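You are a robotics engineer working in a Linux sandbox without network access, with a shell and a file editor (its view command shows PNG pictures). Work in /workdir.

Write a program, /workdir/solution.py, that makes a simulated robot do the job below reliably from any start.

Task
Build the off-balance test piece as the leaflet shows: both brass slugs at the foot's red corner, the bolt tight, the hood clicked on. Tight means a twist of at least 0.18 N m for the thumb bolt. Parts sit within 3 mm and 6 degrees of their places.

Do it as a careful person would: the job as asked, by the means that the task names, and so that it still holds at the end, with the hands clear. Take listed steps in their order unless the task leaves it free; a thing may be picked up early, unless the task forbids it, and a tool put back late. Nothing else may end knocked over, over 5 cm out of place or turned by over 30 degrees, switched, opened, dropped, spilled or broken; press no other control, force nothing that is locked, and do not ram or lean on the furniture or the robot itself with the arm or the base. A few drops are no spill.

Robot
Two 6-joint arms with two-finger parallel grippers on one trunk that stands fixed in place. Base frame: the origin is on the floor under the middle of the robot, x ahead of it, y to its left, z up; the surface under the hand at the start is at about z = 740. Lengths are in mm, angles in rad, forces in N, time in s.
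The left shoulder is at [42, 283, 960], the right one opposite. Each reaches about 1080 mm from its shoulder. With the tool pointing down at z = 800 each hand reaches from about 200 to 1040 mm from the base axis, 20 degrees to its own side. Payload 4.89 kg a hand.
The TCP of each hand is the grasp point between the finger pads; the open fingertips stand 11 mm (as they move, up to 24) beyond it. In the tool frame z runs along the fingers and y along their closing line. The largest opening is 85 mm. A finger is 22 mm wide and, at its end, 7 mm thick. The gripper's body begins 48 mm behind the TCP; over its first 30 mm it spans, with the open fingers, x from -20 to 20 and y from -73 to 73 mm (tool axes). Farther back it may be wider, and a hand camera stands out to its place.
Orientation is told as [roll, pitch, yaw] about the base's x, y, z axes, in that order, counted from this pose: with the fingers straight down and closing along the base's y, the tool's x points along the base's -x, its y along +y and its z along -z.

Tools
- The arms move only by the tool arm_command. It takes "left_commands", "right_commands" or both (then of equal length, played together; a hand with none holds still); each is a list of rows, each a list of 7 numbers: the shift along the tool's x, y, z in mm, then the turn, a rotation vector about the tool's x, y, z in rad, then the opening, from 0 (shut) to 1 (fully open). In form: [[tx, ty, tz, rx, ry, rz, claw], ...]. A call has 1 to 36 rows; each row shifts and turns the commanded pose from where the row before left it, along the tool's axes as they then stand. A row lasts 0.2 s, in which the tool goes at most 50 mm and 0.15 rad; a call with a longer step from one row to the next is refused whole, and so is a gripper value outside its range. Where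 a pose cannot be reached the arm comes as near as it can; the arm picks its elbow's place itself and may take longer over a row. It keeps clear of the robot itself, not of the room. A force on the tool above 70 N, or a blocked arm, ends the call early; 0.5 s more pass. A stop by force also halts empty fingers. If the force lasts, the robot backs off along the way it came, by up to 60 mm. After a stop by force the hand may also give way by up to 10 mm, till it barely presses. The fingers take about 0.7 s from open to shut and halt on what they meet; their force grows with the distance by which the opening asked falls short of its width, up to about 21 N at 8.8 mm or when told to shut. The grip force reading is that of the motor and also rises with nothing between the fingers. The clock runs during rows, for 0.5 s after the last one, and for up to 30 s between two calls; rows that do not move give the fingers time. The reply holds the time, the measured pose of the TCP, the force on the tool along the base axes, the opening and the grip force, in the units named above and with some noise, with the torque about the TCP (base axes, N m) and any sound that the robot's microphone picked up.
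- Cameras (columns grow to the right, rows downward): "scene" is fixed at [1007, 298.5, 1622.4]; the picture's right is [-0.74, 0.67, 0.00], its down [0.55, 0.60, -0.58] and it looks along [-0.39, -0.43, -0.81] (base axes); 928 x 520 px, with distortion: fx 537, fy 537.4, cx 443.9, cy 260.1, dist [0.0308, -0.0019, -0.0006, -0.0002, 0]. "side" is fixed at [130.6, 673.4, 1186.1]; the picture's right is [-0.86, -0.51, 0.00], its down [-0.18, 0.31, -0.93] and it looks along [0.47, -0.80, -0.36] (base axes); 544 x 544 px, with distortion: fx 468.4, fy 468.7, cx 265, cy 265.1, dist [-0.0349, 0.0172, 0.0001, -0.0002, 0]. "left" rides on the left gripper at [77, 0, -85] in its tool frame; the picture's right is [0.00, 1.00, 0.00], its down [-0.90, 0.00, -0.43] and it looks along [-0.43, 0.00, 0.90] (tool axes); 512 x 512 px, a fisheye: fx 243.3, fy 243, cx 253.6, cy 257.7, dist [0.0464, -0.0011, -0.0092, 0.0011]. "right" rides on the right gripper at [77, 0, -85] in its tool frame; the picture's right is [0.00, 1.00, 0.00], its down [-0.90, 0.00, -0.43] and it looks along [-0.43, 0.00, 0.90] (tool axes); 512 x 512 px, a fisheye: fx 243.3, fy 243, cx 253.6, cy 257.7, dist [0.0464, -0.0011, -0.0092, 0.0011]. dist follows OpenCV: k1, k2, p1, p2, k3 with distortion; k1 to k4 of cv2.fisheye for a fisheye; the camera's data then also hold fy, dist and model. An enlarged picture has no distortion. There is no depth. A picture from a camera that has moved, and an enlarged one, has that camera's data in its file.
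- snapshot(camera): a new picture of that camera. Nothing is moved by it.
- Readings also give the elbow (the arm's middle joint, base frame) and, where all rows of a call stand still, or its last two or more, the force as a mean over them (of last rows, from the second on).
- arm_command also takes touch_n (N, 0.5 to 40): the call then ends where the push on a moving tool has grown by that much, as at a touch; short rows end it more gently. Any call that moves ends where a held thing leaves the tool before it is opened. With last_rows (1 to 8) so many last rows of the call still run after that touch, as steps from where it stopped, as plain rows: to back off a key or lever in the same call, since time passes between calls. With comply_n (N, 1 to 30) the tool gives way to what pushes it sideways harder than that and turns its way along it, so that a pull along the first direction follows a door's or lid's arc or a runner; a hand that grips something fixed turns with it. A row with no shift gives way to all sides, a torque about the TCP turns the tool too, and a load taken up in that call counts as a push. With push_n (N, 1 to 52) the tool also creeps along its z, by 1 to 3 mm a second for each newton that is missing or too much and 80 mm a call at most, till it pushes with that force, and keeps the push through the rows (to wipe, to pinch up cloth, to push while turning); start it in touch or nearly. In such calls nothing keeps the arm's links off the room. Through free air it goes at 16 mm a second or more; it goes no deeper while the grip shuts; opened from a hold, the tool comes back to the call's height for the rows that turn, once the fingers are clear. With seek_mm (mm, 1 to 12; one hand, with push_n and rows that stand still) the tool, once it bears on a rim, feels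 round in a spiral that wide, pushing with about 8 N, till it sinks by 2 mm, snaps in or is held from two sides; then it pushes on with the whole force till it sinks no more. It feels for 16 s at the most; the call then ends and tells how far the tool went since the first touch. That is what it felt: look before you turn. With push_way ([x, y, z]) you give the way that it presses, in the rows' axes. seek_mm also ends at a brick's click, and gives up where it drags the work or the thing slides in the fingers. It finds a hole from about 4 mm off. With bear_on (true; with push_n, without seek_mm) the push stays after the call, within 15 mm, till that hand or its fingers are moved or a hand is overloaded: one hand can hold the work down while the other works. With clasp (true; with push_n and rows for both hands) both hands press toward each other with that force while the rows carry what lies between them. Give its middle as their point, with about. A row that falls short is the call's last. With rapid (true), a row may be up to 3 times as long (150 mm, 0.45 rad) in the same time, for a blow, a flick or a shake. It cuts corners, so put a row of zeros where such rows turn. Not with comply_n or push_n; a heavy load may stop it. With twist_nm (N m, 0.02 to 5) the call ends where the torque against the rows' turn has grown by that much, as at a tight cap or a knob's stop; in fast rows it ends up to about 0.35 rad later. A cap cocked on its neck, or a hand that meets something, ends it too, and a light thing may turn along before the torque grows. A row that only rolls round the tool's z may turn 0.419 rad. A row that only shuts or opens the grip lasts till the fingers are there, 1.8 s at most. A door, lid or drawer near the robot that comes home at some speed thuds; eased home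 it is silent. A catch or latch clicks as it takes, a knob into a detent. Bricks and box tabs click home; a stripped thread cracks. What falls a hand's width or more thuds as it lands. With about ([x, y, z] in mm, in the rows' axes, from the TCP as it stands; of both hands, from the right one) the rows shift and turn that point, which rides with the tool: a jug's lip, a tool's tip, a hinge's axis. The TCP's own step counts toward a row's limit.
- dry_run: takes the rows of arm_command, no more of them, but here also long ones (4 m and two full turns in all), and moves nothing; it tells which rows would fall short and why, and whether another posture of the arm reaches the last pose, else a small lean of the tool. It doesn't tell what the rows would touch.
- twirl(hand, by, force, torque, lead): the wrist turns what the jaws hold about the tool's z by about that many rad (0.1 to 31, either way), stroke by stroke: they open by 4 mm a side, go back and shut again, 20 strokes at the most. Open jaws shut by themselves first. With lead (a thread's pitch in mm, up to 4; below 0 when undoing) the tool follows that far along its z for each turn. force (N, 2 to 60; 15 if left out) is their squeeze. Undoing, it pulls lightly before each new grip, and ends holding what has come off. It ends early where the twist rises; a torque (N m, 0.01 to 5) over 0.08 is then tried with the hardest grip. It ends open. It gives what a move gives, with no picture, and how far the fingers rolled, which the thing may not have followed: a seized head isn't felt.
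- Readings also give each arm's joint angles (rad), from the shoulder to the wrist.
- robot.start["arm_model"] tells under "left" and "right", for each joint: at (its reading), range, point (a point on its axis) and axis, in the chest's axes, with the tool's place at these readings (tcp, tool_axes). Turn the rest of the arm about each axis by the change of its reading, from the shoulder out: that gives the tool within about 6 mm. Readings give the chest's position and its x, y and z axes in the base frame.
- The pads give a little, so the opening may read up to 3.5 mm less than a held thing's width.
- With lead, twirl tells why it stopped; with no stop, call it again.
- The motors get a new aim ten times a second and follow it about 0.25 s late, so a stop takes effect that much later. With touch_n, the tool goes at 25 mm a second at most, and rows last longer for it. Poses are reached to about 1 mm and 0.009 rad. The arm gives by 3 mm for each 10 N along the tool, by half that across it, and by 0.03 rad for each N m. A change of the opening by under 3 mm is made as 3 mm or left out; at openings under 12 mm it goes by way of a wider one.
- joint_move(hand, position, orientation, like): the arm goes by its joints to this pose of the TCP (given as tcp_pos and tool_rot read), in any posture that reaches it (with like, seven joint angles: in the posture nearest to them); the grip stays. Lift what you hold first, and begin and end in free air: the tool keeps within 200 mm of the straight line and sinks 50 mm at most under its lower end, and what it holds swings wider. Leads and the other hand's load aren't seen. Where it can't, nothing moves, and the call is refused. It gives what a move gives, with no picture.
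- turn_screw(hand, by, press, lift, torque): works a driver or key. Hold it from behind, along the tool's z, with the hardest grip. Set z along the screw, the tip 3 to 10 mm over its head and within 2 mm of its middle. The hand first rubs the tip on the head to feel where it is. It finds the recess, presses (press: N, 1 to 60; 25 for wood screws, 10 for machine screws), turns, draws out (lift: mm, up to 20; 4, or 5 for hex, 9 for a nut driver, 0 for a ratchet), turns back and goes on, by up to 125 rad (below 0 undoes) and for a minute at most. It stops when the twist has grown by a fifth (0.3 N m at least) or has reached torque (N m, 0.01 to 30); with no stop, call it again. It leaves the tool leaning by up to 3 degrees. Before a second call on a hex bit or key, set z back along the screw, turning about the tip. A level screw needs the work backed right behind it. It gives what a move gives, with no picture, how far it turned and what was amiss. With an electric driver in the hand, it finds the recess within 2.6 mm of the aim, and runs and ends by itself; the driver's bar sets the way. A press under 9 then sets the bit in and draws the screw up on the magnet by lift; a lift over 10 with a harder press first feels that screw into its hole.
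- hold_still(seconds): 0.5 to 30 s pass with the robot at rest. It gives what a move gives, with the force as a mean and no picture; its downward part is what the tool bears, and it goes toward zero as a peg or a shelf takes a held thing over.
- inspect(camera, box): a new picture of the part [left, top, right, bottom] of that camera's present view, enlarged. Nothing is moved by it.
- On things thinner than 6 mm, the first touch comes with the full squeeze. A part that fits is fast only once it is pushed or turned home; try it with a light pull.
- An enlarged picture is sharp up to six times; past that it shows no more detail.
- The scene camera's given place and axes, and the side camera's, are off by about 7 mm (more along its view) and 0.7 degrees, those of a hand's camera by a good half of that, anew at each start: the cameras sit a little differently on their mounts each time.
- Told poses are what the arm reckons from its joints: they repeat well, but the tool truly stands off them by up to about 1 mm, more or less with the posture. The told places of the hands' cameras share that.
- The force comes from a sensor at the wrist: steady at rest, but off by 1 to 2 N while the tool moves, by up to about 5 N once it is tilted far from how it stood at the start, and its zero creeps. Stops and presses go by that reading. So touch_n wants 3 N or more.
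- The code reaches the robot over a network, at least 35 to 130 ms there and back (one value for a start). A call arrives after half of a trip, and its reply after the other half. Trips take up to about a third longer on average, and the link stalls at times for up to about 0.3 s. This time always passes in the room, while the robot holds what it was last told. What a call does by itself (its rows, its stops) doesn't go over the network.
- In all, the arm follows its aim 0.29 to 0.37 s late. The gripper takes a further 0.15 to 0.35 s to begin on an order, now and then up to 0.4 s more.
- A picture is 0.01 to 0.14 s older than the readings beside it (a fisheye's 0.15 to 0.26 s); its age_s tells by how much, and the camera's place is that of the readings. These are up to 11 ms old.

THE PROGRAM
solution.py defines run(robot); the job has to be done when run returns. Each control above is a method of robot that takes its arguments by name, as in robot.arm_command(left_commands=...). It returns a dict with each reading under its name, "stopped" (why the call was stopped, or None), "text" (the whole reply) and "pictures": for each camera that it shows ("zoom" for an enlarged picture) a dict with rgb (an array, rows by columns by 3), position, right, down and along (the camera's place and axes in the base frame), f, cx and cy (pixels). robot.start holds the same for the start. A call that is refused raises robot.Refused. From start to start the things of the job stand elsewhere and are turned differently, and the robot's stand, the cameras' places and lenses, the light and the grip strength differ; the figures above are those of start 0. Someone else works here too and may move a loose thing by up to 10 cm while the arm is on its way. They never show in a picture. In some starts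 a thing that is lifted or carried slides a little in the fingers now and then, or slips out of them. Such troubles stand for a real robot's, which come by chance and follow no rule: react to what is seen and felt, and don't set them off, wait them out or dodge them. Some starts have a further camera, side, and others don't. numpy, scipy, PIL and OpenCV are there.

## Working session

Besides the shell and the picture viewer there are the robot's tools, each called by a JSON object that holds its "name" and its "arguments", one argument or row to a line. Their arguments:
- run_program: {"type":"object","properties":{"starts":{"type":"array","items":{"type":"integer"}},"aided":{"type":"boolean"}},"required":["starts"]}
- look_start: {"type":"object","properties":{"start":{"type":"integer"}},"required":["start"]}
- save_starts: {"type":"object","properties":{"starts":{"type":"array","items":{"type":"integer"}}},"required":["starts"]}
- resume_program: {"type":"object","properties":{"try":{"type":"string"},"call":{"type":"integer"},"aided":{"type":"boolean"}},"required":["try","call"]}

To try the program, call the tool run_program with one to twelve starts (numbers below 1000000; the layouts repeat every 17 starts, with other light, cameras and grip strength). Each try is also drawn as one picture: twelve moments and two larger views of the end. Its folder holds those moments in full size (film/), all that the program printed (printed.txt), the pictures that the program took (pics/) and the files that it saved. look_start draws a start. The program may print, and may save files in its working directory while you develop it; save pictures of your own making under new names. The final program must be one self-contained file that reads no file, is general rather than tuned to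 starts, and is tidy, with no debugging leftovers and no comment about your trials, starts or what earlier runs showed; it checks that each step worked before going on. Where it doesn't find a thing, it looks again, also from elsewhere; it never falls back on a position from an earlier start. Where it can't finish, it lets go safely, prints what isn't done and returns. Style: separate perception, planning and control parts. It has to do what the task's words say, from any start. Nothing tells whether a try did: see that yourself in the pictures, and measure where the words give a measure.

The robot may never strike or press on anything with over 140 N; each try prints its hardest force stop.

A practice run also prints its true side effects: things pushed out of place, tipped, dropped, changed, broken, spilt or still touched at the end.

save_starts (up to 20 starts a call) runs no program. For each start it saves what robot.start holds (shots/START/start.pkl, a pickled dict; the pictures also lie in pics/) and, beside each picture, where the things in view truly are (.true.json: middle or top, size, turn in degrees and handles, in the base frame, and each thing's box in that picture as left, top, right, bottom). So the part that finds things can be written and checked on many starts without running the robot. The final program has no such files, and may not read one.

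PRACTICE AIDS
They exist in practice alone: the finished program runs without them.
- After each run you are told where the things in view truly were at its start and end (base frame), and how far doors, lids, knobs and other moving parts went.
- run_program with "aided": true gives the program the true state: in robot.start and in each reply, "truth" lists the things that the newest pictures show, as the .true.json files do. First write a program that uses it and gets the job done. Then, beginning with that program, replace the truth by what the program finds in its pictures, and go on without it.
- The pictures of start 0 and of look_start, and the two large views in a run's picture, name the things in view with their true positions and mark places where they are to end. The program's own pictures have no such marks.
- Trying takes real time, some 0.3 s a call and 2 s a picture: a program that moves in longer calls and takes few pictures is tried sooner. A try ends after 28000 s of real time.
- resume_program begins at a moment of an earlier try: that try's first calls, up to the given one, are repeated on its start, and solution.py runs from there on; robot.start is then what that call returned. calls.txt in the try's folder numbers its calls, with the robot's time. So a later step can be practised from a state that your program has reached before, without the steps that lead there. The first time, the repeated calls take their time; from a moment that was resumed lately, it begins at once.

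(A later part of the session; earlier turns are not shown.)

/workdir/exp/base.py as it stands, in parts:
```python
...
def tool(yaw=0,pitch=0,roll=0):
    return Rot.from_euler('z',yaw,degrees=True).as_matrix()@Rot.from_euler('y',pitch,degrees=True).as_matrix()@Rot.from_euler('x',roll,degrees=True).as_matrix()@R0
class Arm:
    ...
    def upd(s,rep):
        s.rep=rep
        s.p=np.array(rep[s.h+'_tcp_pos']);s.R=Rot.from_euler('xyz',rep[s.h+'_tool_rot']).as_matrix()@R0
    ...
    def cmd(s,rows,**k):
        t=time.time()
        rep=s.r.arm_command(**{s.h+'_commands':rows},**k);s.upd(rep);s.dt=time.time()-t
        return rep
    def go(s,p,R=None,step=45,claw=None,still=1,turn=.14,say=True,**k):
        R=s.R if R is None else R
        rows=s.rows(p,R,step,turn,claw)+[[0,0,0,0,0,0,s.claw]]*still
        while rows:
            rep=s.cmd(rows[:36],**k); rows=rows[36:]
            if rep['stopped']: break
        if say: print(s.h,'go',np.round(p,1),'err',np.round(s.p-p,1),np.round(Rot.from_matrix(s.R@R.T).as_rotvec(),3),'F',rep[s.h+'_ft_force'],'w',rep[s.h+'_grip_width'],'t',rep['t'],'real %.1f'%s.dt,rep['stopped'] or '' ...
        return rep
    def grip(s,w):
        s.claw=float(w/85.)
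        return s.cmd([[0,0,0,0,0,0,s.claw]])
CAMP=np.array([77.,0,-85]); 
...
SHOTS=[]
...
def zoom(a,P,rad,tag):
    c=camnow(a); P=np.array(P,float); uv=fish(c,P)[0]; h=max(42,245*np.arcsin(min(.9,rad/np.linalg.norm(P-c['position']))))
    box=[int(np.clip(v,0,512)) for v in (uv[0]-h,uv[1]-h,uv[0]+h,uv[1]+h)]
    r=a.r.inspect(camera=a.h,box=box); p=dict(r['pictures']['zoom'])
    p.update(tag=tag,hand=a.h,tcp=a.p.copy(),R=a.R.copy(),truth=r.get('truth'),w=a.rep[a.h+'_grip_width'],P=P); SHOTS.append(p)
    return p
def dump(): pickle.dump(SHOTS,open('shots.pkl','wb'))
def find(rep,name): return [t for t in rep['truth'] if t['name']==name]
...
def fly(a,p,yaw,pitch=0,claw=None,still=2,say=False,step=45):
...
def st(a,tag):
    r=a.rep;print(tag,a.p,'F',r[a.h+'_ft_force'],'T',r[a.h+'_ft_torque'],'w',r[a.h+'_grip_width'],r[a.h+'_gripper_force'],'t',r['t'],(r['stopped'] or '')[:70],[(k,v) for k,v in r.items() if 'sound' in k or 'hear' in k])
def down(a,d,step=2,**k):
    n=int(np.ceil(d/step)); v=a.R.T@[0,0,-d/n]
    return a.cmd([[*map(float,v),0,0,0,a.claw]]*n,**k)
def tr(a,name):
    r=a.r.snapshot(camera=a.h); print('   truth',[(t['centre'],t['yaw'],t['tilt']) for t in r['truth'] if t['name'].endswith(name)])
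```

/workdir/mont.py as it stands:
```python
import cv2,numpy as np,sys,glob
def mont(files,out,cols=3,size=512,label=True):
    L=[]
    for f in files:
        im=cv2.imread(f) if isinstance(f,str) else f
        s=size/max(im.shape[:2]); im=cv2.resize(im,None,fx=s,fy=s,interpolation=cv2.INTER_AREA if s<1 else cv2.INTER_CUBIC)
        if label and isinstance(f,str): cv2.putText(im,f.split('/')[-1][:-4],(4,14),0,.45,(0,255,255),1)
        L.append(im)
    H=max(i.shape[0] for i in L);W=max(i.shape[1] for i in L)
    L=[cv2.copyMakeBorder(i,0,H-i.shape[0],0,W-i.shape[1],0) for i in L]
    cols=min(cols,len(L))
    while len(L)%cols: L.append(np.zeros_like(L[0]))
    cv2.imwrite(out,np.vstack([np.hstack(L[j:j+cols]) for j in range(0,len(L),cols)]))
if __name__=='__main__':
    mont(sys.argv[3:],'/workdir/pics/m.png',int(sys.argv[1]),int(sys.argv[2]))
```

{"name": "run_program", "arguments": {
  "starts": [0],
  "aided": true
}}

```text
start 0: the program ran to its end; ended at 246 s after 162 calls; force stops 0; side effects: none; picture: runs/005_start0/film.png
truly, at the start (base frame, mm): brass slug middle [552.0, 38.0, 756.0], turned -107.0 degrees; aluminium slug middle [512.0, 223.0, 756.0], turned -124.0 degrees; aluminium slug middle [731.0, 128.0, 756.0], turned -49.0 degrees; brass slug middle [713.0, 267.0, 756.0], turned 38.0 degrees; green plastic slug middle [535.0, 163.0, 756.0], turned -22.0 degrees; green plastic slug middle [672.0, 122.0, 756.0], turned -159.0 degrees; slug carrier middle [674.0, -174.0, 759.0], turned 22.0 degrees; slug keeper middle [807.0, 119.0, 750.0], turned -108.0 degrees; six-sided sleeve middle [824.0, -278.0, 781.0], turned 35.0 degrees; end plate middle [478.0, -205.0, 751.0], turned 163.0 degrees; thumb bolt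 middle [793.0, -42.0, 748.0], turned -54.0 degrees; marker hood middle [592.0, -71.0, 753.0], turned 166.0 degrees; test piece foot middle [645.0, 50.0, 762.0], turned -90.0 degrees; tennis ball middle [668.0, 444.0, 777.0], turned 110.0 degrees; small red dish middle [668.0, 444.0, 750.0], turned -70.0 degrees
truly, at the end (base frame, mm): brass slug middle [645.0, 34.0, 776.0], turned 162.0 degrees; aluminium slug middle [658.0, 57.0, 776.0], turned -106.0 degrees; aluminium slug middle [632.0, 57.0, 776.0], turned -76.0 degrees; brass slug middle [688.0, 90.0, 753.0], turned 2.0 degrees; green plastic slug middle [658.0, 57.0, 813.0], turned 7.0 degrees; green plastic slug middle [631.0, 57.0, 813.0], turned -97.0 degrees; slug carrier middle [645.0, 50.0, 796.0], turned 30.0 degrees; slug keeper middle [645.0, 50.0, 824.0], turned -90.0 degrees; six-sided sleeve middle [645.0, 50.0, 799.0], turned 30.0 degrees; end plate middle [645.0, 50.0, 845.0], turned 150.0 degrees; thumb bolt middle [793.0, -42.0, 748.0], turned -54.0 degrees; marker hood middle [592.0, -71.0, 753.0], turned 166.0 degrees; test piece foot middle [645.0, 50.0, 762.0], turned -90.0 degrees; test piece leaflet middle [1019.0, -44.0, 873.0], turned -80.0 degrees; tennis ball middle [668.0, 444.0, 777.0], turned 110.0 degrees; small red dish middle [668.0, 444.0, 750.0], turned -70.0 degrees
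nded pose is now the measured one
 fly [645.   34.7 900. ] err [17.3 56.2 -0.1]
 hover [644.9  34.  861.6] F [-0.5, -0.1, 0.3] T [0.01, -0.09, 0.0] w 0.0 17.1 t 115.4  []
 down [645.4  33.8 838.5] F [-1.3, -0.2, 1.5] T [0.04, -0.19, 0.01] w 0.0 11.2 t 118.2 stopped in row 9 (left hand): the force on the tool changed by as much []
   rise 55.3
green grip [535.  162.8 783. ] F [-0.5, 0.2, 0.0] T [0.0, -0.08, 0.0] w 13.6 20.7 t 130.7  []
 hover [657.8  57.5 861.1] F [-1.0, -0.6, -0.1] T [0.07, -0.14, 0.0] w 13.6 20.9 t 136.8  []
 down [658.   57.3 840.2] F [-1.0, 0.1, 1.3] T [-0.05, -0.18, 0.0] w 13.6 21.2 t 139.8 stopped in row 9 (left hand): the force on the tool changed by as much []
   rise 57.0
green grip [672.  122.  783.5] F [-1.0, -0.6, 0.0] T [0.08, -0.15, -0.01] w 13.6 20.8 t 153.0  []
 hover [631.8  58.2 862. ] F [-0.7, 0.2, 0.1] T [-0.04, -0.12, 0.0] w 13.6 20.7 t 160.0  []
 down [631.8  57.8 856.6] F [-0.4, -0.6, -0.1] T [0.07, -0.05, 0.0] w 13.6 20.7 t 161.6 stopped in row 4 (left hand): the force on the tool changed by as much []
   rise 73.4
   truth [([645.0, 34.0, 776.0], 162.0, 0), ([658.0, 57.0, 776.0], -106.0, 0), ([632.0, 57.0, 776.0], -76.0, 0), ([688.0, 90.0, 753.0], 2.0, 90), ([658.0, 57.0, 813.0], 8.0, 0), ([632.0, 58.0, 813.0], -96.0, 0)]
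keeper grip [807.9 119.6 765.2] F [-1.3, 0.5, -0.6] T [-0.08, -0.21, 0.01] w 50.0 20.7 t 175.5  []
 hover [644.7  50.  859.6] F [-1.6, -0.4, 0.1] T [0.04, -0.22, -0.01] w 50.0 20.4 t 182.1  []
 down [645.5  49.7 840.2] F [-0.9, 0.2, 1.4] T [-0.03, -0.15, 0.0] w 50.0 20.7 t 184.7 stopped in row 9 (left hand): the force on the tool changed by as much []
   rise 75.3
   truth [([644.0, 49.0, 824.0], -90.0, 0)]
sleeve grip [ 824.2 -277.6  814.8] F [0.4, 0.4, 0.4] T [-0.06, 0.06, 0.02] w 56.0 21.5 t 203.0  []
 hover [644.8  49.8 911.7] F [0.5, 0.3, 0.1] T [-0.04, 0.08, 0.0] w 56.0 20.0 t 210.2  []
 down [645.2  50.2 833. ] F [0.8, -0.1, 0.7] T [0.02, 0.04, 0.01] w 56.0 20.3 t 217.3 stopped in row 30 (right hand): the force on the tool changed by as mu []
   rise 18.4
   truth [([645.0, 50.0, 799.0], 30.0, 0)]
end grip [ 478.8 -204.5  767.3] F [0.3, 0.0, 0.5] T [0.0, 0.05, 0.02] w 56.0 21.0 t 231.6  []
 hover [645.1  49.9 870.9] F [0.3, 0.3, -0.7] T [-0.04, 0.06, 0.01] w 56.0 20.6 t 238.9  []
 down [645.2  50.1 861.4] F [0.7, 0.1, 1.2] T [0.0, 0.06, 0.02] w 56.0 20.8 t 240.9 stopped in row 6 (right hand): the force on the tool changed by as muc []
   rise 94.8
   truth [([645.0, 50.0, 845.0], 150.0, 0)]
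```

```bash
cd /workdir; d=$(ls -d runs/*|tail -1); cat $d/printed.txt | cut -c1-260 | head -40; python3 -c "
import pickle,cv2,sys
from mont import mont
S=pickle.load(open('$d/shots.pkl','rb'))
print([(i,s['tag']) for i,s in enumerate(S)])
mont([s['rgb'][...,::-1].copy() for s in S],'pics/m.png',7,256)"
```

```text
brass grip [551.7  37.9 782.9] F [-0.8, -0.4, 0.2] T [0.0, -0.11, 0.01] w 14.0 21.0 t 11.1  []
 hover [645.1  34.3 825.2] F [-0.9, -0.7, 0.3] T [0.09, -0.12, 0.0] w 14.0 20.7 t 19.0  []
 down [645.3  34.3 802.8] F [-0.8, 0.2, 0.5] T [-0.02, -0.08, 0.01] w 14.0 21.0 t 21.8 stopped in row 9 (left hand): the force on the tool changed by as much []
   rise 19.6
alu grip [512.1 222.9 783.9] F [-1.4, -0.9, 0.5] T [0.12, -0.2, 0.02] w 14.0 20.8 t 34.5  []
 hover [659.6  57.7 824.8] F [-0.9, -0.1, -0.1] T [0.0, -0.12, 0.02] w 14.0 20.4 t 41.1  []
 down [659.5  57.6 819.8] F [-1.7, 0.0, 0.4] T [0.05, -0.13, 0.0] w 14.0 20.8 t 42.8 stopped in row 5 (left hand): the force on the tool changed by as much []
   rise 36.6
alu grip [731.1 128.1 783.4] F [-0.9, 0.3, 0.8] T [-0.06, -0.13, 0.01] w 14.0 21.0 t 53.7  []
 hover [632.7  58.8 825.3] F [-1.1, 0.5, -0.2] T [-0.06, -0.14, 0.01] w 14.0 20.5 t 60.0  []
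 down [632.7  58.3 819.6] F [-1.8, -0.4, 0.0] T [-0.05, -0.11, 0.0] w 14.0 21.2 t 61.8 stopped in row 5 (left hand): the force on the tool changed by as much []
   rise 36.4
   truth [([645.0, 34.0, 776.0], 162.0, 0), ([658.0, 57.0, 776.0], -106.0, 0), ([632.0, 58.0, 776.0], -76.0, 0), ([713.0, 267.0, 756.0], 38.0, 0), ([535.0, 163.0, 756.0], -22.0, 0), ([672.0, 122.0, 756.0], -159.0, 0)]
carrier grip [ 674.4 -173.1  775.6] F [0.4, 0.1, 0.6] T [-0.01, 0.07, 0.02] w 50.4 20.9 t 80.3  []
 hover [645.   49.7 833.4] F [0.7, 0.2, -0.5] T [-0.02, 0.1, -0.01] w 50.4 21.0 t 87.4  []
 down [645.3  49.9 813.9] F [0.8, 0.4, 1.8] T [-0.05, 0.09, 0.01] w 50.4 20.8 t 90.1 stopped in row 10 (right hand): the force on the tool changed by as mu []
   rise 38.0
   truth [([645.0, 50.0, 796.0], 30.0, 0)]
 fly [ 450. -550. 1050.] err [-3.4  1.3  0.4]
brass grip [713.1 267.3 783.1] F [-0.7, -0.3, 0.7] T [0.0, -0.1, 0.01] w 14.0 20.7 t 109.3  []
STOP stopped in row 5 (left hand): the held thing left the tool; the commanded pose is now the measured one
 fly [645.   34.7 900. ] err [17.3 56.2 -0.1]
 hover [644.9  34.  861.6] F [-0.5, -0.1, 0.3] T [0.01, -0.09, 0.0] w 0.0 17.1 t 115.4  []
 down [645.4  33.8 838.5] F [-1.3, -0.2, 1.5] T [0.04, -0.19, 0.01] w 0.0 11.2 t 118.2 stopped in row 9 (left hand): the force on the tool changed by as much []
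   rise 55.3
green grip [535.  162.8 783. ] F [-0.5, 0.2, 0.0] T [0.0, -0.08, 0.0] w 13.6 20.7 t 130.7  []
 hover [657.8  57.5 861.1] F [-1.0, -0.6, -0.1] T [0.07, -0.14, 0.0] w 13.6 20.9 t 136.8  []
 down [658.   57.3 840.2] F [-1.0, 0.1, 1.3] T [-0.05, -0.18, 0.0] w 13.6 21.2 t 139.8 stopped in row 9 (left hand): the force on the tool changed by as much []
   rise 57.0
green grip [672.  122.  783.5] F [-1.0, -0.6, 0.0] T [0.08, -0.15, -0.01] w 13.6 20.8 t 153.0  []
 hover [631.8  58.2 862. ] F [-0.7, 0.2, 0.1] T [-0.04, -0.12, 0.0] w 13.6 20.7 t 160.0  []
 down [631.8  57.8 856.6] F [-0.4, -0.6, -0.1] T [0.07, -0.05, 0.0] w 13.6 20.7 t 161.6 stopped in row 4 (left hand): the force on the tool changed by as much []
   rise 73.4
   truth [([645.0, 34.0, 776.0], 162.0, 0), ([658.0, 57.0, 776.0], -106.0, 0), ([632.0, 57.0, 776.0], -76.0, 0), ([688.0, 90.0, 753.0], 2.0, 90), ([658.0, 57.0, 813.0], 8.0, 0), ([632.0, 58.0, 813.0], -96.0, 0)]
keeper grip [807.9 119.6 765.2] F [-1.3, 0.5, -0.6] T [-0.08, -0.21, 0.01] w 50.0 20.7 t 175.5  []
 hover [644.7  50.  859.6] F [-1.6, -0.4, 0.1] T [0.04, -0.22, -0.01] w 50.0 20.4 t 182.1  []
 down [645.5  49.7 840.2] F [-0.9, 0.2, 1.4] T [-0.03, -0.15, 0.0] w 50.0 20.7 t 184.7 stopped in row 9 (left hand): the force on the tool changed by as much []
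   rise 75.3
   truth [([644.0, 49.0, 824.0], -90.0, 0)]
sleeve grip [ 824.2 -277.6  814.8] F [0.4, 0.4, 0.4] T [-0.06, 0.06, 0.02] w 56.0 21.5 t 203.0  []
[(0, 'brass_pre'), (1, 'brass_hand'), (2, 'alu_pre'), (3, 'alu_hand'), (4, 'alu_pre'), (5, 'alu_hand'), (6, 's3'), (7, 'carrier_pre'), (8, 'carrier_hand'), (9, 'carrier_on'), (10, 'brass_pre'), (11, 'brass_hand'), (12, 'green_pre'), (13, 'green_hand'), (14, 'green_pre'), (15, 'green_hand'), (16, 's6'), (17, 'keeper_pre'), (18, 'keeper_hand'), (19, 'keeper_on'), (20, 'sleeve_pre'), (21, 'sleeve_hand'), (22, 'sleeve_on'), (23, 'end_pre'), (24, 'end_hand'), (25, 'end_on')]
```

View /workdir/pics/m.png

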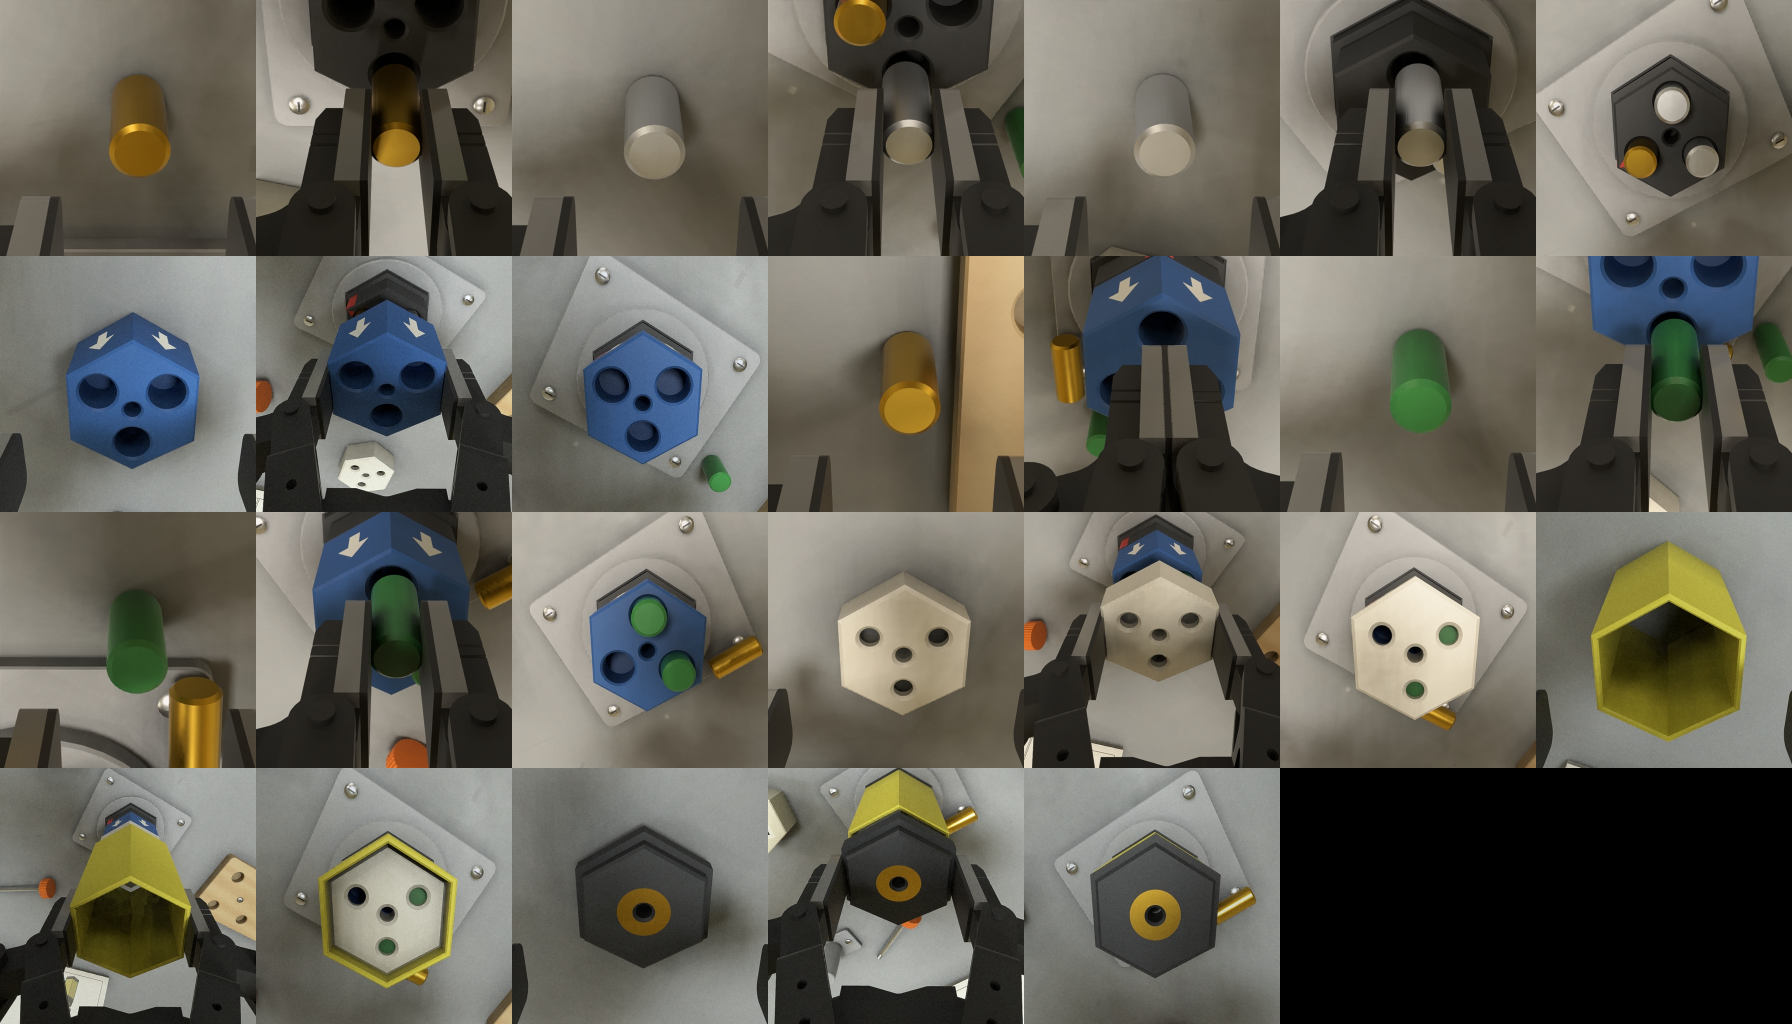

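```bash
cd /workdir
cat > exp/e4.py <<'E'
F=np.array([645.,50.])
def run(robot):
    L=Arm(robot,'left');a=Arm(robot,'right'); a.yp=(-30,0); a.claw=72/85
    try:
        H=np.array([767.8,-6.6,752.5]); y=125.56;p=25;R=tool(y,p); G=H-17.3*R[:,2]
        fly(a,[*G[:2],950],y,p,claw=40); fly(a,G-40*R[:,2],y,p); zoom(a,[793,-42,748],60,'bolt_pre'); fly(a,G,y,p); a.grip(0); st(a,'grip')
        fly(a,G+[0,0,100],y,p); zoom(a,[793,-42,848],60,'bolt_hand')
        fly(a,G+[0,0,230],y,p); p2=p-83.5; R=tool(0,p2)
        G2=np.r_[F,855.2+93+5]-17.3*R[:,2]
        fly(a,G2+[0,0,25],0,p2); fly(a,G2,0,p2);fly(a,G2,0,p2); s=zoom(a,[*F,905],65,'bolt_hand'); zoom(a,[*F,860],35,'bolt_hand'); st(a,'hover'); tr(a,'bolt')
        for k in range(3):
            down(a,30,3,touch_n=6,comply_n=2); st(a,'down'); print('  tip',a.p[2]-G2[2]+860.2)
            if a.rep['stopped']: break
        tr(a,'bolt')
        a.grip(40); fly(a,a.p-40*R[:,2]+[0,0,20],0,p2); tr(a,'bolt')
        fly(a,[*F,950],0,0); zoom(a,[*F,865],45,'bolt_on')
    finally: dump()
E
cat exp/base.py exp/e4.py > solution.py; tail -2 runs/005_start0/calls.txt
```

```text
161 245.6 s inspect
162 245.7 s snapshot
```

{"name": "resume_program", "arguments": {
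  "try": "005_start0",
  "call": 162,
  "aided": true
}}

```text
start 0: the program ran to its end; ended at 284 s after 23 calls; force stops 0; side effects: none; picture: runs/006_start0/film.png
truly, at the start (base frame, mm): brass slug middle [552.0, 38.0, 756.0], turned -107.0 degrees; aluminium slug middle [512.0, 223.0, 756.0], turned -124.0 degrees; aluminium slug middle [731.0, 128.0, 756.0], turned -49.0 degrees; brass slug middle [713.0, 267.0, 756.0], turned 38.0 degrees; green plastic slug middle [535.0, 163.0, 756.0], turned -22.0 degrees; green plastic slug middle [672.0, 122.0, 756.0], turned -159.0 degrees; slug carrier middle [674.0, -174.0, 759.0], turned 22.0 degrees; slug keeper middle [807.0, 119.0, 750.0], turned -108.0 degrees; six-sided sleeve middle [824.0, -278.0, 781.0], turned 35.0 degrees; end plate middle [478.0, -205.0, 751.0], turned 163.0 degrees; thumb bolt middle [793.0, -42.0, 748.0], turned -54.0 degrees; marker hood middle [592.0, -71.0, 753.0], turned 166.0 degrees; test piece foot middle [645.0, 50.0, 762.0], turned -90.0 degrees; tennis ball middle [668.0, 444.0, 777.0], turned 110.0 degrees; small red dish middle [668.0, 444.0, 750.0], turned -70.0 degrees
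truly, at the end (base frame, mm): brass slug middle [645.0, 35.0, 776.0], turned 162.0 degrees; aluminium slug middle [658.0, 57.0, 776.0], turned -106.0 degrees; aluminium slug middle [632.0, 57.0, 776.0], turned -76.0 degrees; brass slug middle [688.0, 90.0, 753.0], turned 2.0 degrees; green plastic slug middle [658.0, 57.0, 813.0], turned 7.0 degrees; green plastic slug middle [631.0, 57.0, 813.0], turned -97.0 degrees; slug carrier middle [645.0, 50.0, 796.0], turned 30.0 degrees; slug keeper middle [645.0, 50.0, 824.0], turned -90.0 degrees; six-sided sleeve middle [645.0, 50.0, 799.0], turned 30.0 degrees; end plate middle [645.0, 50.0, 845.0], turned 150.0 degrees; thumb bolt middle [645.0, 50.0, 826.0], turned 179.0 degrees; marker hood middle [592.0, -71.0, 753.0], turned 166.0 degrees; test piece foot middle [645.0, 50.0, 762.0], turned -90.0 degrees; tennis ball middle [668.0, 444.0, 777.0], turned 110.0 degrees; small red dish middle [668.0, 444.0, 750.0], turned -70.0 degrees; test piece leaflet middle [1019.0, -44.0, 873.0], turned -80.0 degrees
grip [763.4  -0.9 767.6] F [0.8, 0.5, 0.1] T [-0.13, 0.1, -0.05] w 25.2 21.2 t 256.6  []
hover [629.9  49.8 961.9] F [1.6, 0.8, 1.4] T [-0.19, 0.31, -0.12] w 25.2 20.8 t 268.5  []
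   truth [([644.0, 49.0, 910.0], 179.0, 0)]
down [630.   49.8 932.3] F [1.9, 1.0, 1.5] T [-0.19, 0.33, -0.14] w 25.2 20.9 t 271.7  []
  tip 830.260774830414
down [630.4  50.2 901.1] F [1.7, 1.0, 1.1] T [-0.21, 0.25, -0.17] w 25.2 20.8 t 274.5  []
  tip 799.0607748304141
down [631.2  49.9 878.4] F [2.3, 1.9, 2.0] T [-0.24, 0.24, -0.23] w 25.2 20.8 t 277.3 stopped in row 10 (right hand): the force on the tool changed by as mu []
  tip 776.360774830414
   truth [([645.0, 50.0, 826.0], 179.0, 0)]
   truth [([645.0, 50.0, 826.0], 179.0, 0)]
```

```bash
cd /workdir; cat > shots.sh <<'E'
d=$(ls -d runs/*|tail -1); python3 -c "
import pickle,cv2,sys
from mont import mont
S=pickle.load(open('$d/shots.pkl','rb'))
print([(i,s['tag']) for i,s in enumerate(S)])
mont([s['rgb'][...,::-1].copy() for s in S],'pics/m.png',$1,$2)"
E
bash shots.sh 5 360
```

```text
[(0, 'bolt_pre'), (1, 'bolt_hand'), (2, 'bolt_hand'), (3, 'bolt_hand'), (4, 'bolt_on')]
```

View /workdir/pics/m.png

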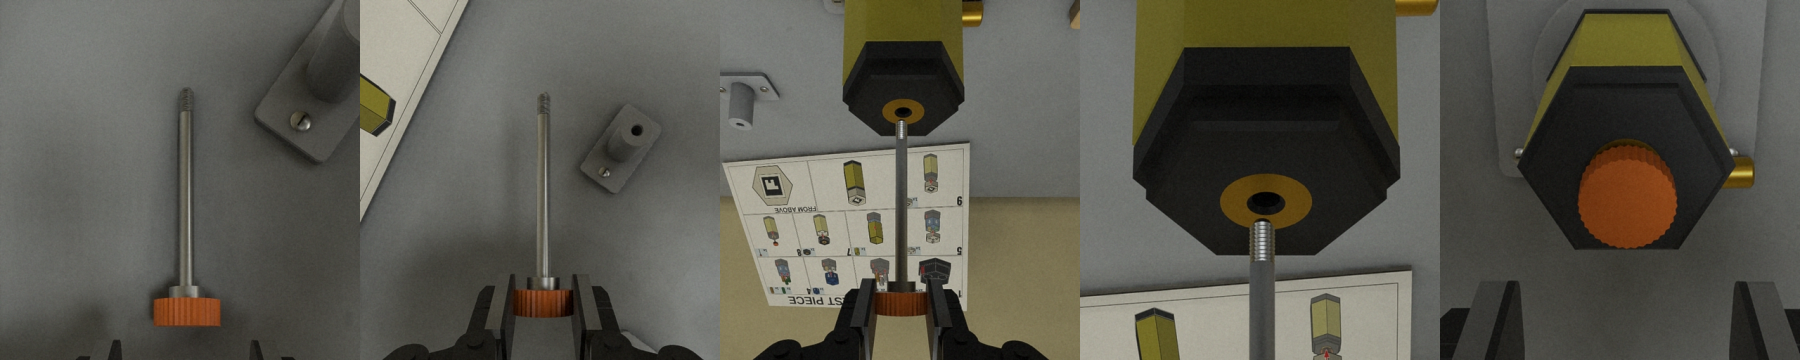

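```bash
cd /workdir; cat > exp/e5.py <<'E'
F=np.array([645.,50.])
def run(robot):
    a=Arm(robot,'right'); a.yp=(0,0); a.claw=40/85
    try:
        fly(a,[*F,862+23.8],0,claw=38)
        for k in range(4):
            r=robot.twirl(hand='right',by=31,force=15,torque=0.25,lead=1.0); a.upd(r); print([l for l in r['text'].split('\n') if not l.startswith(('left','chest','right_j','right_e'))], r['stopped']); tr(a,'bolt')
            if r['stopped']: break
        a.claw=38/85; a.grip(0); st(a,'grip'); r=robot.hold_still(seconds=.6); a.upd(r); st(a,'still')
        for k in range(6):
            a.cmd([[0,0,0,0,0,.01,0]]+[[0,0,0,0,0,0,0]]*2); st(a,'turn'); print(a.rep['right_tool_rot'])
            if abs(a.rep['right_ft_torque'][2])>.25: break
        a.grip(40); st(a,'open'); a.go([*F,950],tool(0)); zoom(a,[*F,865],45,'bolt_tight'); tr(a,'bolt')
        xy=(592.2,-71.2); y=165.8-120; z=748+19.6
        fly(a,[*xy,930],y,claw=76); fly(a,[*xy,z+45],y); zoom(a,[*xy,755],50,'hood_pre'); fly(a,[*xy,z],y); a.grip(0); st(a,'hood')
        fly(a,[*xy,930],y); y=-210+0; y=150
        fly(a,[*F,930],y); fly(a,[*F,z-740+872],y); zoom(a,a.p+[0,0,-12],50,'hood_hand')
        down(a,26,2,touch_n=5); st(a,'down'); print('bottom',a.p[2]-z+740)
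        for k in range(8):
            down(a,1,1); st(a,'push'); print('bottom',a.p[2]-z+740,[l for l in a.rep['text'].split('\n') if not l.startswith(('left','chest','right_'))])
            if a.rep['right_ft_force'][2]>28: break
        tr(a,'hood'); zoom(a,a.p+[0,0,-12],50,'hood_hand')
        a.grip(72); fly(a,[*F,950],y); zoom(a,[*F,865],45,'hood_on');tr(a,'hood')
    finally: dump()
E
cat exp/base.py exp/e5.py > solution.py; tail -2 runs/006_start0/calls.txt
```

```text
184 283.4 s arm_command
185 283.5 s inspect
```

{"name": "resume_program", "arguments": {
  "try": "006_start0",
  "call": 185,
  "aided": true
}}

```text
start 0: the program ran to its end; ended at 470 s after 41 calls; force stops 0; side effects: none; picture: runs/007_start0/film.png
truly, at the start (base frame, mm): brass slug middle [552.0, 38.0, 756.0], turned -107.0 degrees; aluminium slug middle [512.0, 223.0, 756.0], turned -124.0 degrees; aluminium slug middle [731.0, 128.0, 756.0], turned -49.0 degrees; brass slug middle [713.0, 267.0, 756.0], turned 38.0 degrees; green plastic slug middle [535.0, 163.0, 756.0], turned -22.0 degrees; green plastic slug middle [672.0, 122.0, 756.0], turned -159.0 degrees; slug carrier middle [674.0, -174.0, 759.0], turned 22.0 degrees; slug keeper middle [807.0, 119.0, 750.0], turned -108.0 degrees; six-sided sleeve middle [824.0, -278.0, 781.0], turned 35.0 degrees; end plate middle [478.0, -205.0, 751.0], turned 163.0 degrees; thumb bolt middle [793.0, -42.0, 748.0], turned -54.0 degrees; marker hood middle [592.0, -71.0, 753.0], turned 166.0 degrees; test piece foot middle [645.0, 50.0, 762.0], turned -90.0 degrees; tennis ball middle [668.0, 444.0, 777.0], turned 110.0 degrees; small red dish middle [668.0, 444.0, 750.0], turned -70.0 degrees
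truly, at the end (base frame, mm): brass slug middle [688.0, 90.0, 753.0], turned 2.0 degrees; six-sided sleeve middle [645.0, 50.0, 799.0], turned 29.0 degrees; end plate middle [645.0, 50.0, 845.0], turned 149.0 degrees; thumb bolt middle [645.0, 50.0, 821.0], turned 139.0 degrees; marker hood middle [645.0, 50.0, 862.0], turned -90.0 degrees; test piece foot middle [645.0, 50.0, 762.0], turned -91.0 degrees; tennis ball middle [668.0, 444.0, 777.0], turned 110.0 degrees; small red dish middle [668.0, 444.0, 750.0], turned -70.0 degrees; test piece leaflet middle [1019.0, -44.0, 873.0], turned -80.0 degrees
rn [645.5  50.2 883.8] F [0.5, 0.3, 0.7] T [-0.02, 0.11, 0.05] w 26.0 20.8 t 432.6  []
[-0.014, -0.004, -0.047]
turn [645.5  50.2 883.8] F [0.5, 0.3, 0.5] T [-0.04, 0.09, 0.14] w 26.0 21.0 t 434.0  []
[-0.014, -0.004, -0.054]
turn [645.5  50.2 883.8] F [0.3, 0.0, 0.7] T [0.02, 0.08, 0.13] w 26.0 21.2 t 435.4  []
[-0.012, -0.004, -0.069]
open [645.4  50.2 883.7] F [0.1, 0.0, 0.5] T [0.0, 0.03, 0.02] w 39.6 0.0 t 436.8  []
right go [645.  50. 950.] err [-0.8  0.1 -0.1] [-0.    -0.003 -0.002] F [0.4, 0.5, 0.0] w 39.6 t 438.2 real 1.4 
   truth [([645.0, 50.0, 821.0], 139.0, 0)]
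hood [592.1 -71.2 767.4] F [0.1, 0.0, 0.3] T [-0.02, 0.03, 0.01] w 56.0 20.8 t 446.9  []
down [645.1  49.8 877.3] F [-0.3, 0.0, 1.7] T [-0.02, 0.04, 0.0] w 56.0 20.5 t 458.0 stopped in row 13 (right hand): the force on the tool changed by as mu []
bottom 849.6999999999999
push [645.1  49.8 877.2] F [-0.2, 0.0, 2.8] T [-0.04, 0.05, 0.01] w 56.0 20.6 t 459.0  []
bottom 849.6 ['t: 459.0', "right joints allow a turn about the tool's z of: [5.061, -0.873]"]
push [645.1  49.9 877.2] F [-0.2, -0.1, 5.0] T [-0.07, 0.09, 0.0] w 56.0 20.9 t 460.0  []
bottom 849.6 ['t: 460.0', "right joints allow a turn about the tool's z of: [5.061, -0.873]"]
push [645.2  49.9 877.1] F [-0.6, -0.2, 6.7] T [-0.08, 0.06, 0.0] w 56.0 21.1 t 461.0  []
bottom 849.5 ['t: 461.0', "right joints allow a turn about the tool's z of: [5.061, -0.873]"]
push [645.2  50.  877. ] F [-0.9, -0.7, 9.4] T [-0.04, 0.13, 0.0] w 56.0 20.5 t 462.0  []
bottom 849.4 ['t: 462.0', "right joints allow a turn about the tool's z of: [5.061, -0.873]"]
push [645.3  50.  877. ] F [-1.4, -1.3, 10.8] T [-0.07, 0.11, -0.01] w 56.0 20.8 t 463.0  []
bottom 849.4 ['t: 463.0', "right joints allow a turn about the tool's z of: [5.061, -0.873]"]
push [645.4  50.1 876.9] F [-1.7, -1.7, 12.8] T [-0.03, 0.09, -0.01] w 56.0 21.0 t 464.0  []
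bottom 849.3 ['t: 464.0', "right joints allow a turn about the tool's z of: [5.061, -0.873]"]
push [645.1  50.1 876.1] F [-2.3, -1.8, 12.9] T [-0.11, 0.15, 0.02] w 56.0 21.6 t 465.0  [('heard', 'snap')]
bottom 848.5 ['t: 465.0', "right joints allow a turn about the tool's z of: [5.061, -0.873]", 'heard: snap']
push [645.1  50.1 876.1] F [-2.3, -1.7, 15.0] T [-0.15, 0.23, 0.04] w 56.0 20.8 t 466.0  []
bottom 848.5 ['t: 466.0', "right joints allow a turn about the tool's z of: [5.061, -0.873]"]
   truth [([645.0, 50.0, 862.0], -90.0, 0)]
 fly [645.  50. 950.] err [ 0.1  0.2 -7.2]
   truth [([645.0, 50.0, 862.0], -90.0, 0)]
```

```bash
cd /workdir; head -24 runs/007_start0/printed.txt | cut -c1-500; bash shots.sh 5 360
```

```text
['t: 352.2', 'right_tcp_pos: [644.8, 50.5, 884.5]', 'right_tool_rot: [0.007, -0.004, -2.098]', 'right_ft_force: [0.1, 0.4, 0.4]', 'right_mean force: [0.26, 0.47, 0.49]', 'right_ft_torque: [-0.06, 0.02, 0.0]', 'right_grip_width: 38.4', 'right_gripper_force: 0.0', 'fingers rolled: 17.802', 'strokes: 7'] None
   truth [([645.0, 50.0, 823.0], -121.0, 0)]
['t: 424.3', 'right_tcp_pos: [645.4, 50.1, 883.7]', 'right_tool_rot: [-0.014, -0.004, -0.011]', 'right_ft_force: [0.8, 0.5, 0.5]', 'right_mean force: [0.79, 0.45, 0.37]', 'right_ft_torque: [-0.08, 0.15, 0.02]', 'right_grip_width: 38.8', 'right_gripper_force: 0.0', 'fingers rolled: 13.561', 'strokes: 7', 'stopped: the twist at the wrist rose to the torque asked for'] the twist at the wrist rose to the torque asked for
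   truth [([645.0, 50.0, 821.0], 142.0, 0)]
grip [645.4  50.2 883.8] F [0.7, 0.5, 0.4] T [-0.03, 0.11, 0.02] w 26.0 20.9 t 425.8  []
still [645.4  50.2 883.8] F [0.8, 0.6, 0.6] T [-0.05, 0.13, 0.02] w 26.0 21.3 t 427.0  []
turn [645.5  50.1 883.8] F [0.9, 0.6, 0.5] T [-0.08, 0.11, 0.05] w 26.0 21.5 t 428.4  []
[-0.014, -0.004, -0.018]
turn [645.4  50.1 883.8] F [0.3, 0.5, 0.5] T [-0.07, 0.07, 0.04] w 26.0 20.7 t 429.8  []
[-0.014, -0.004, -0.032]
turn [645.4  50.1 883.8] F [0.5, 0.6, 0.7] T [-0.08, 0.12, 0.04] w 26.0 20.5 t 431.2  []
[-0.014, -0.004, -0.038]
turn [645.5  50.2 883.8] F [0.5, 0.3, 0.7] T [-0.02, 0.11, 0.05] w 26.0 20.8 t 432.6  []
[-0.014, -0.004, -0.047]
turn [645.5  50.2 883.8] F [0.5, 0.3, 0.5] T [-0.04, 0.09, 0.14] w 26.0 21.0 t 434.0  []
[-0.014, -0.004, -0.054]
turn [645.5  50.2 883.8] F [0.3, 0.0, 0.7] T [0.02, 0.08, 0.13] w 26.0 21.2 t 435.4  []
[-0.012, -0.004, -0.069]
open [645.4  50.2 883.7] F [0.1, 0.0, 0.5] T [0.0, 0.03, 0.02] w 39.6 0.0 t 436.8  []
right go [645.  50. 950.] err [-0.8  0.1 -0.1] [-0.    -0.003 -0.002] F [0.4, 0.5, 0.0] w 39.6 t 438.2 real 1.4 
   truth [([645.0, 50.0, 821.0], 139.0, 0)]
hood [592.1 -71.2 767.4] F [0.1, 0.0, 0.3] T [-0.02, 0.03, 0.01] w 56.0 20.8 t 446.9  []
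down [645.1  49.8 877.3] F [-0.3, 0.0, 1.7] T [-0.02, 0.04, 0.0] w 56.0 20.5 t 458.0 stopped in row 13 (right hand): the force on the tool changed by as mu []
bottom 849.6999999999999
[(0, 'bolt_tight'), (1, 'hood_pre'), (2, 'hood_hand'), (3, 'hood_hand'), (4, 'hood_on')]
```

View /workdir/pics/m.png

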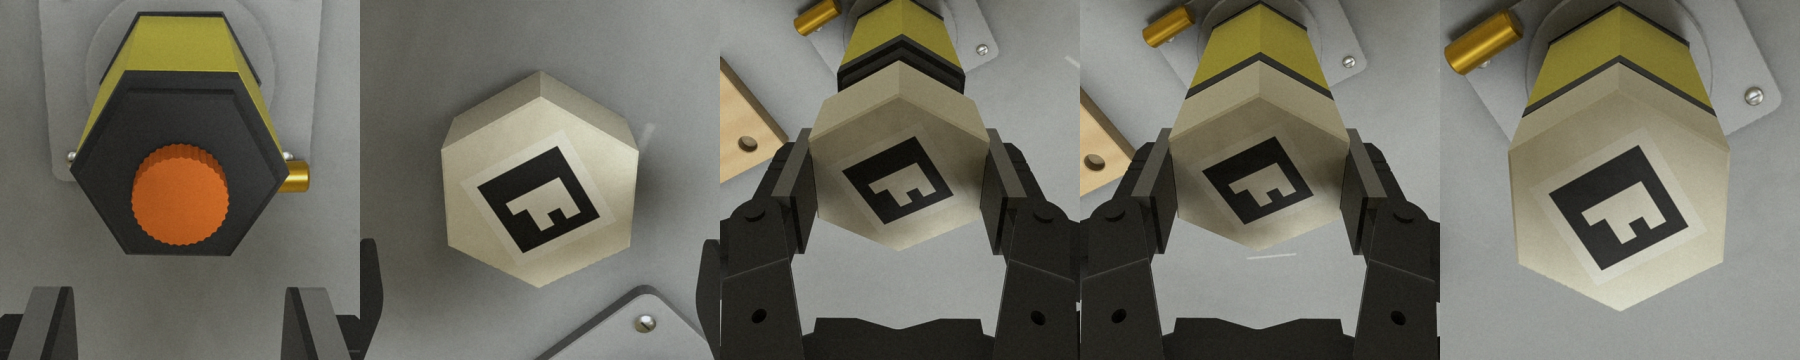

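```bash
cd /workdir
cat > exp/e6.py <<'E'
def shot(a,box,tag):
    r=a.r.inspect(camera=a.h,box=box); p=dict(r['pictures']['zoom'])
    p.update(tag=tag,hand=a.h,tcp=a.p.copy(),R=a.R.copy(),truth=r.get('truth'),w=a.rep[a.h+'_grip_width']); SHOTS.append(p)
def run(robot):
    L=Arm(robot,'left');Rr=Arm(robot,'right')
    F=np.array(find(robot.start,'test piece foot')[0]['centre'])+[3,-2,8]
    try:
        fly(Rr,[450,-550,1050],0,still=0)
        for a,ys in ((L,(380,120)),(Rr,(-400,-140))):
            for x,y in ((520,ys[0]),(760,ys[0]),(760,ys[1]),(520,ys[1])):
                fly(a,[x,y,1050],0,still=1); shot(a,[128,80,384,336],'survey')
            for yaw,pitch,d in ((0,25,250),(70,0,210),(0,-22,240),(-70,0,210)):
                R=tool(yaw,pitch); fly(a,F-R@[-.4325,0,.9016]*d-R@CAMP,yaw,pitch); zoom(a,F,52,'calib')
            if a is L: fly(L,[450,550,1050],0,still=0)
    finally:
        SHOTS[0]['start']={k:v for k,v in robot.start.items()}; dump()
E
cat exp/base.py exp/e6.py > solution.py
```

```text
(no output)
```

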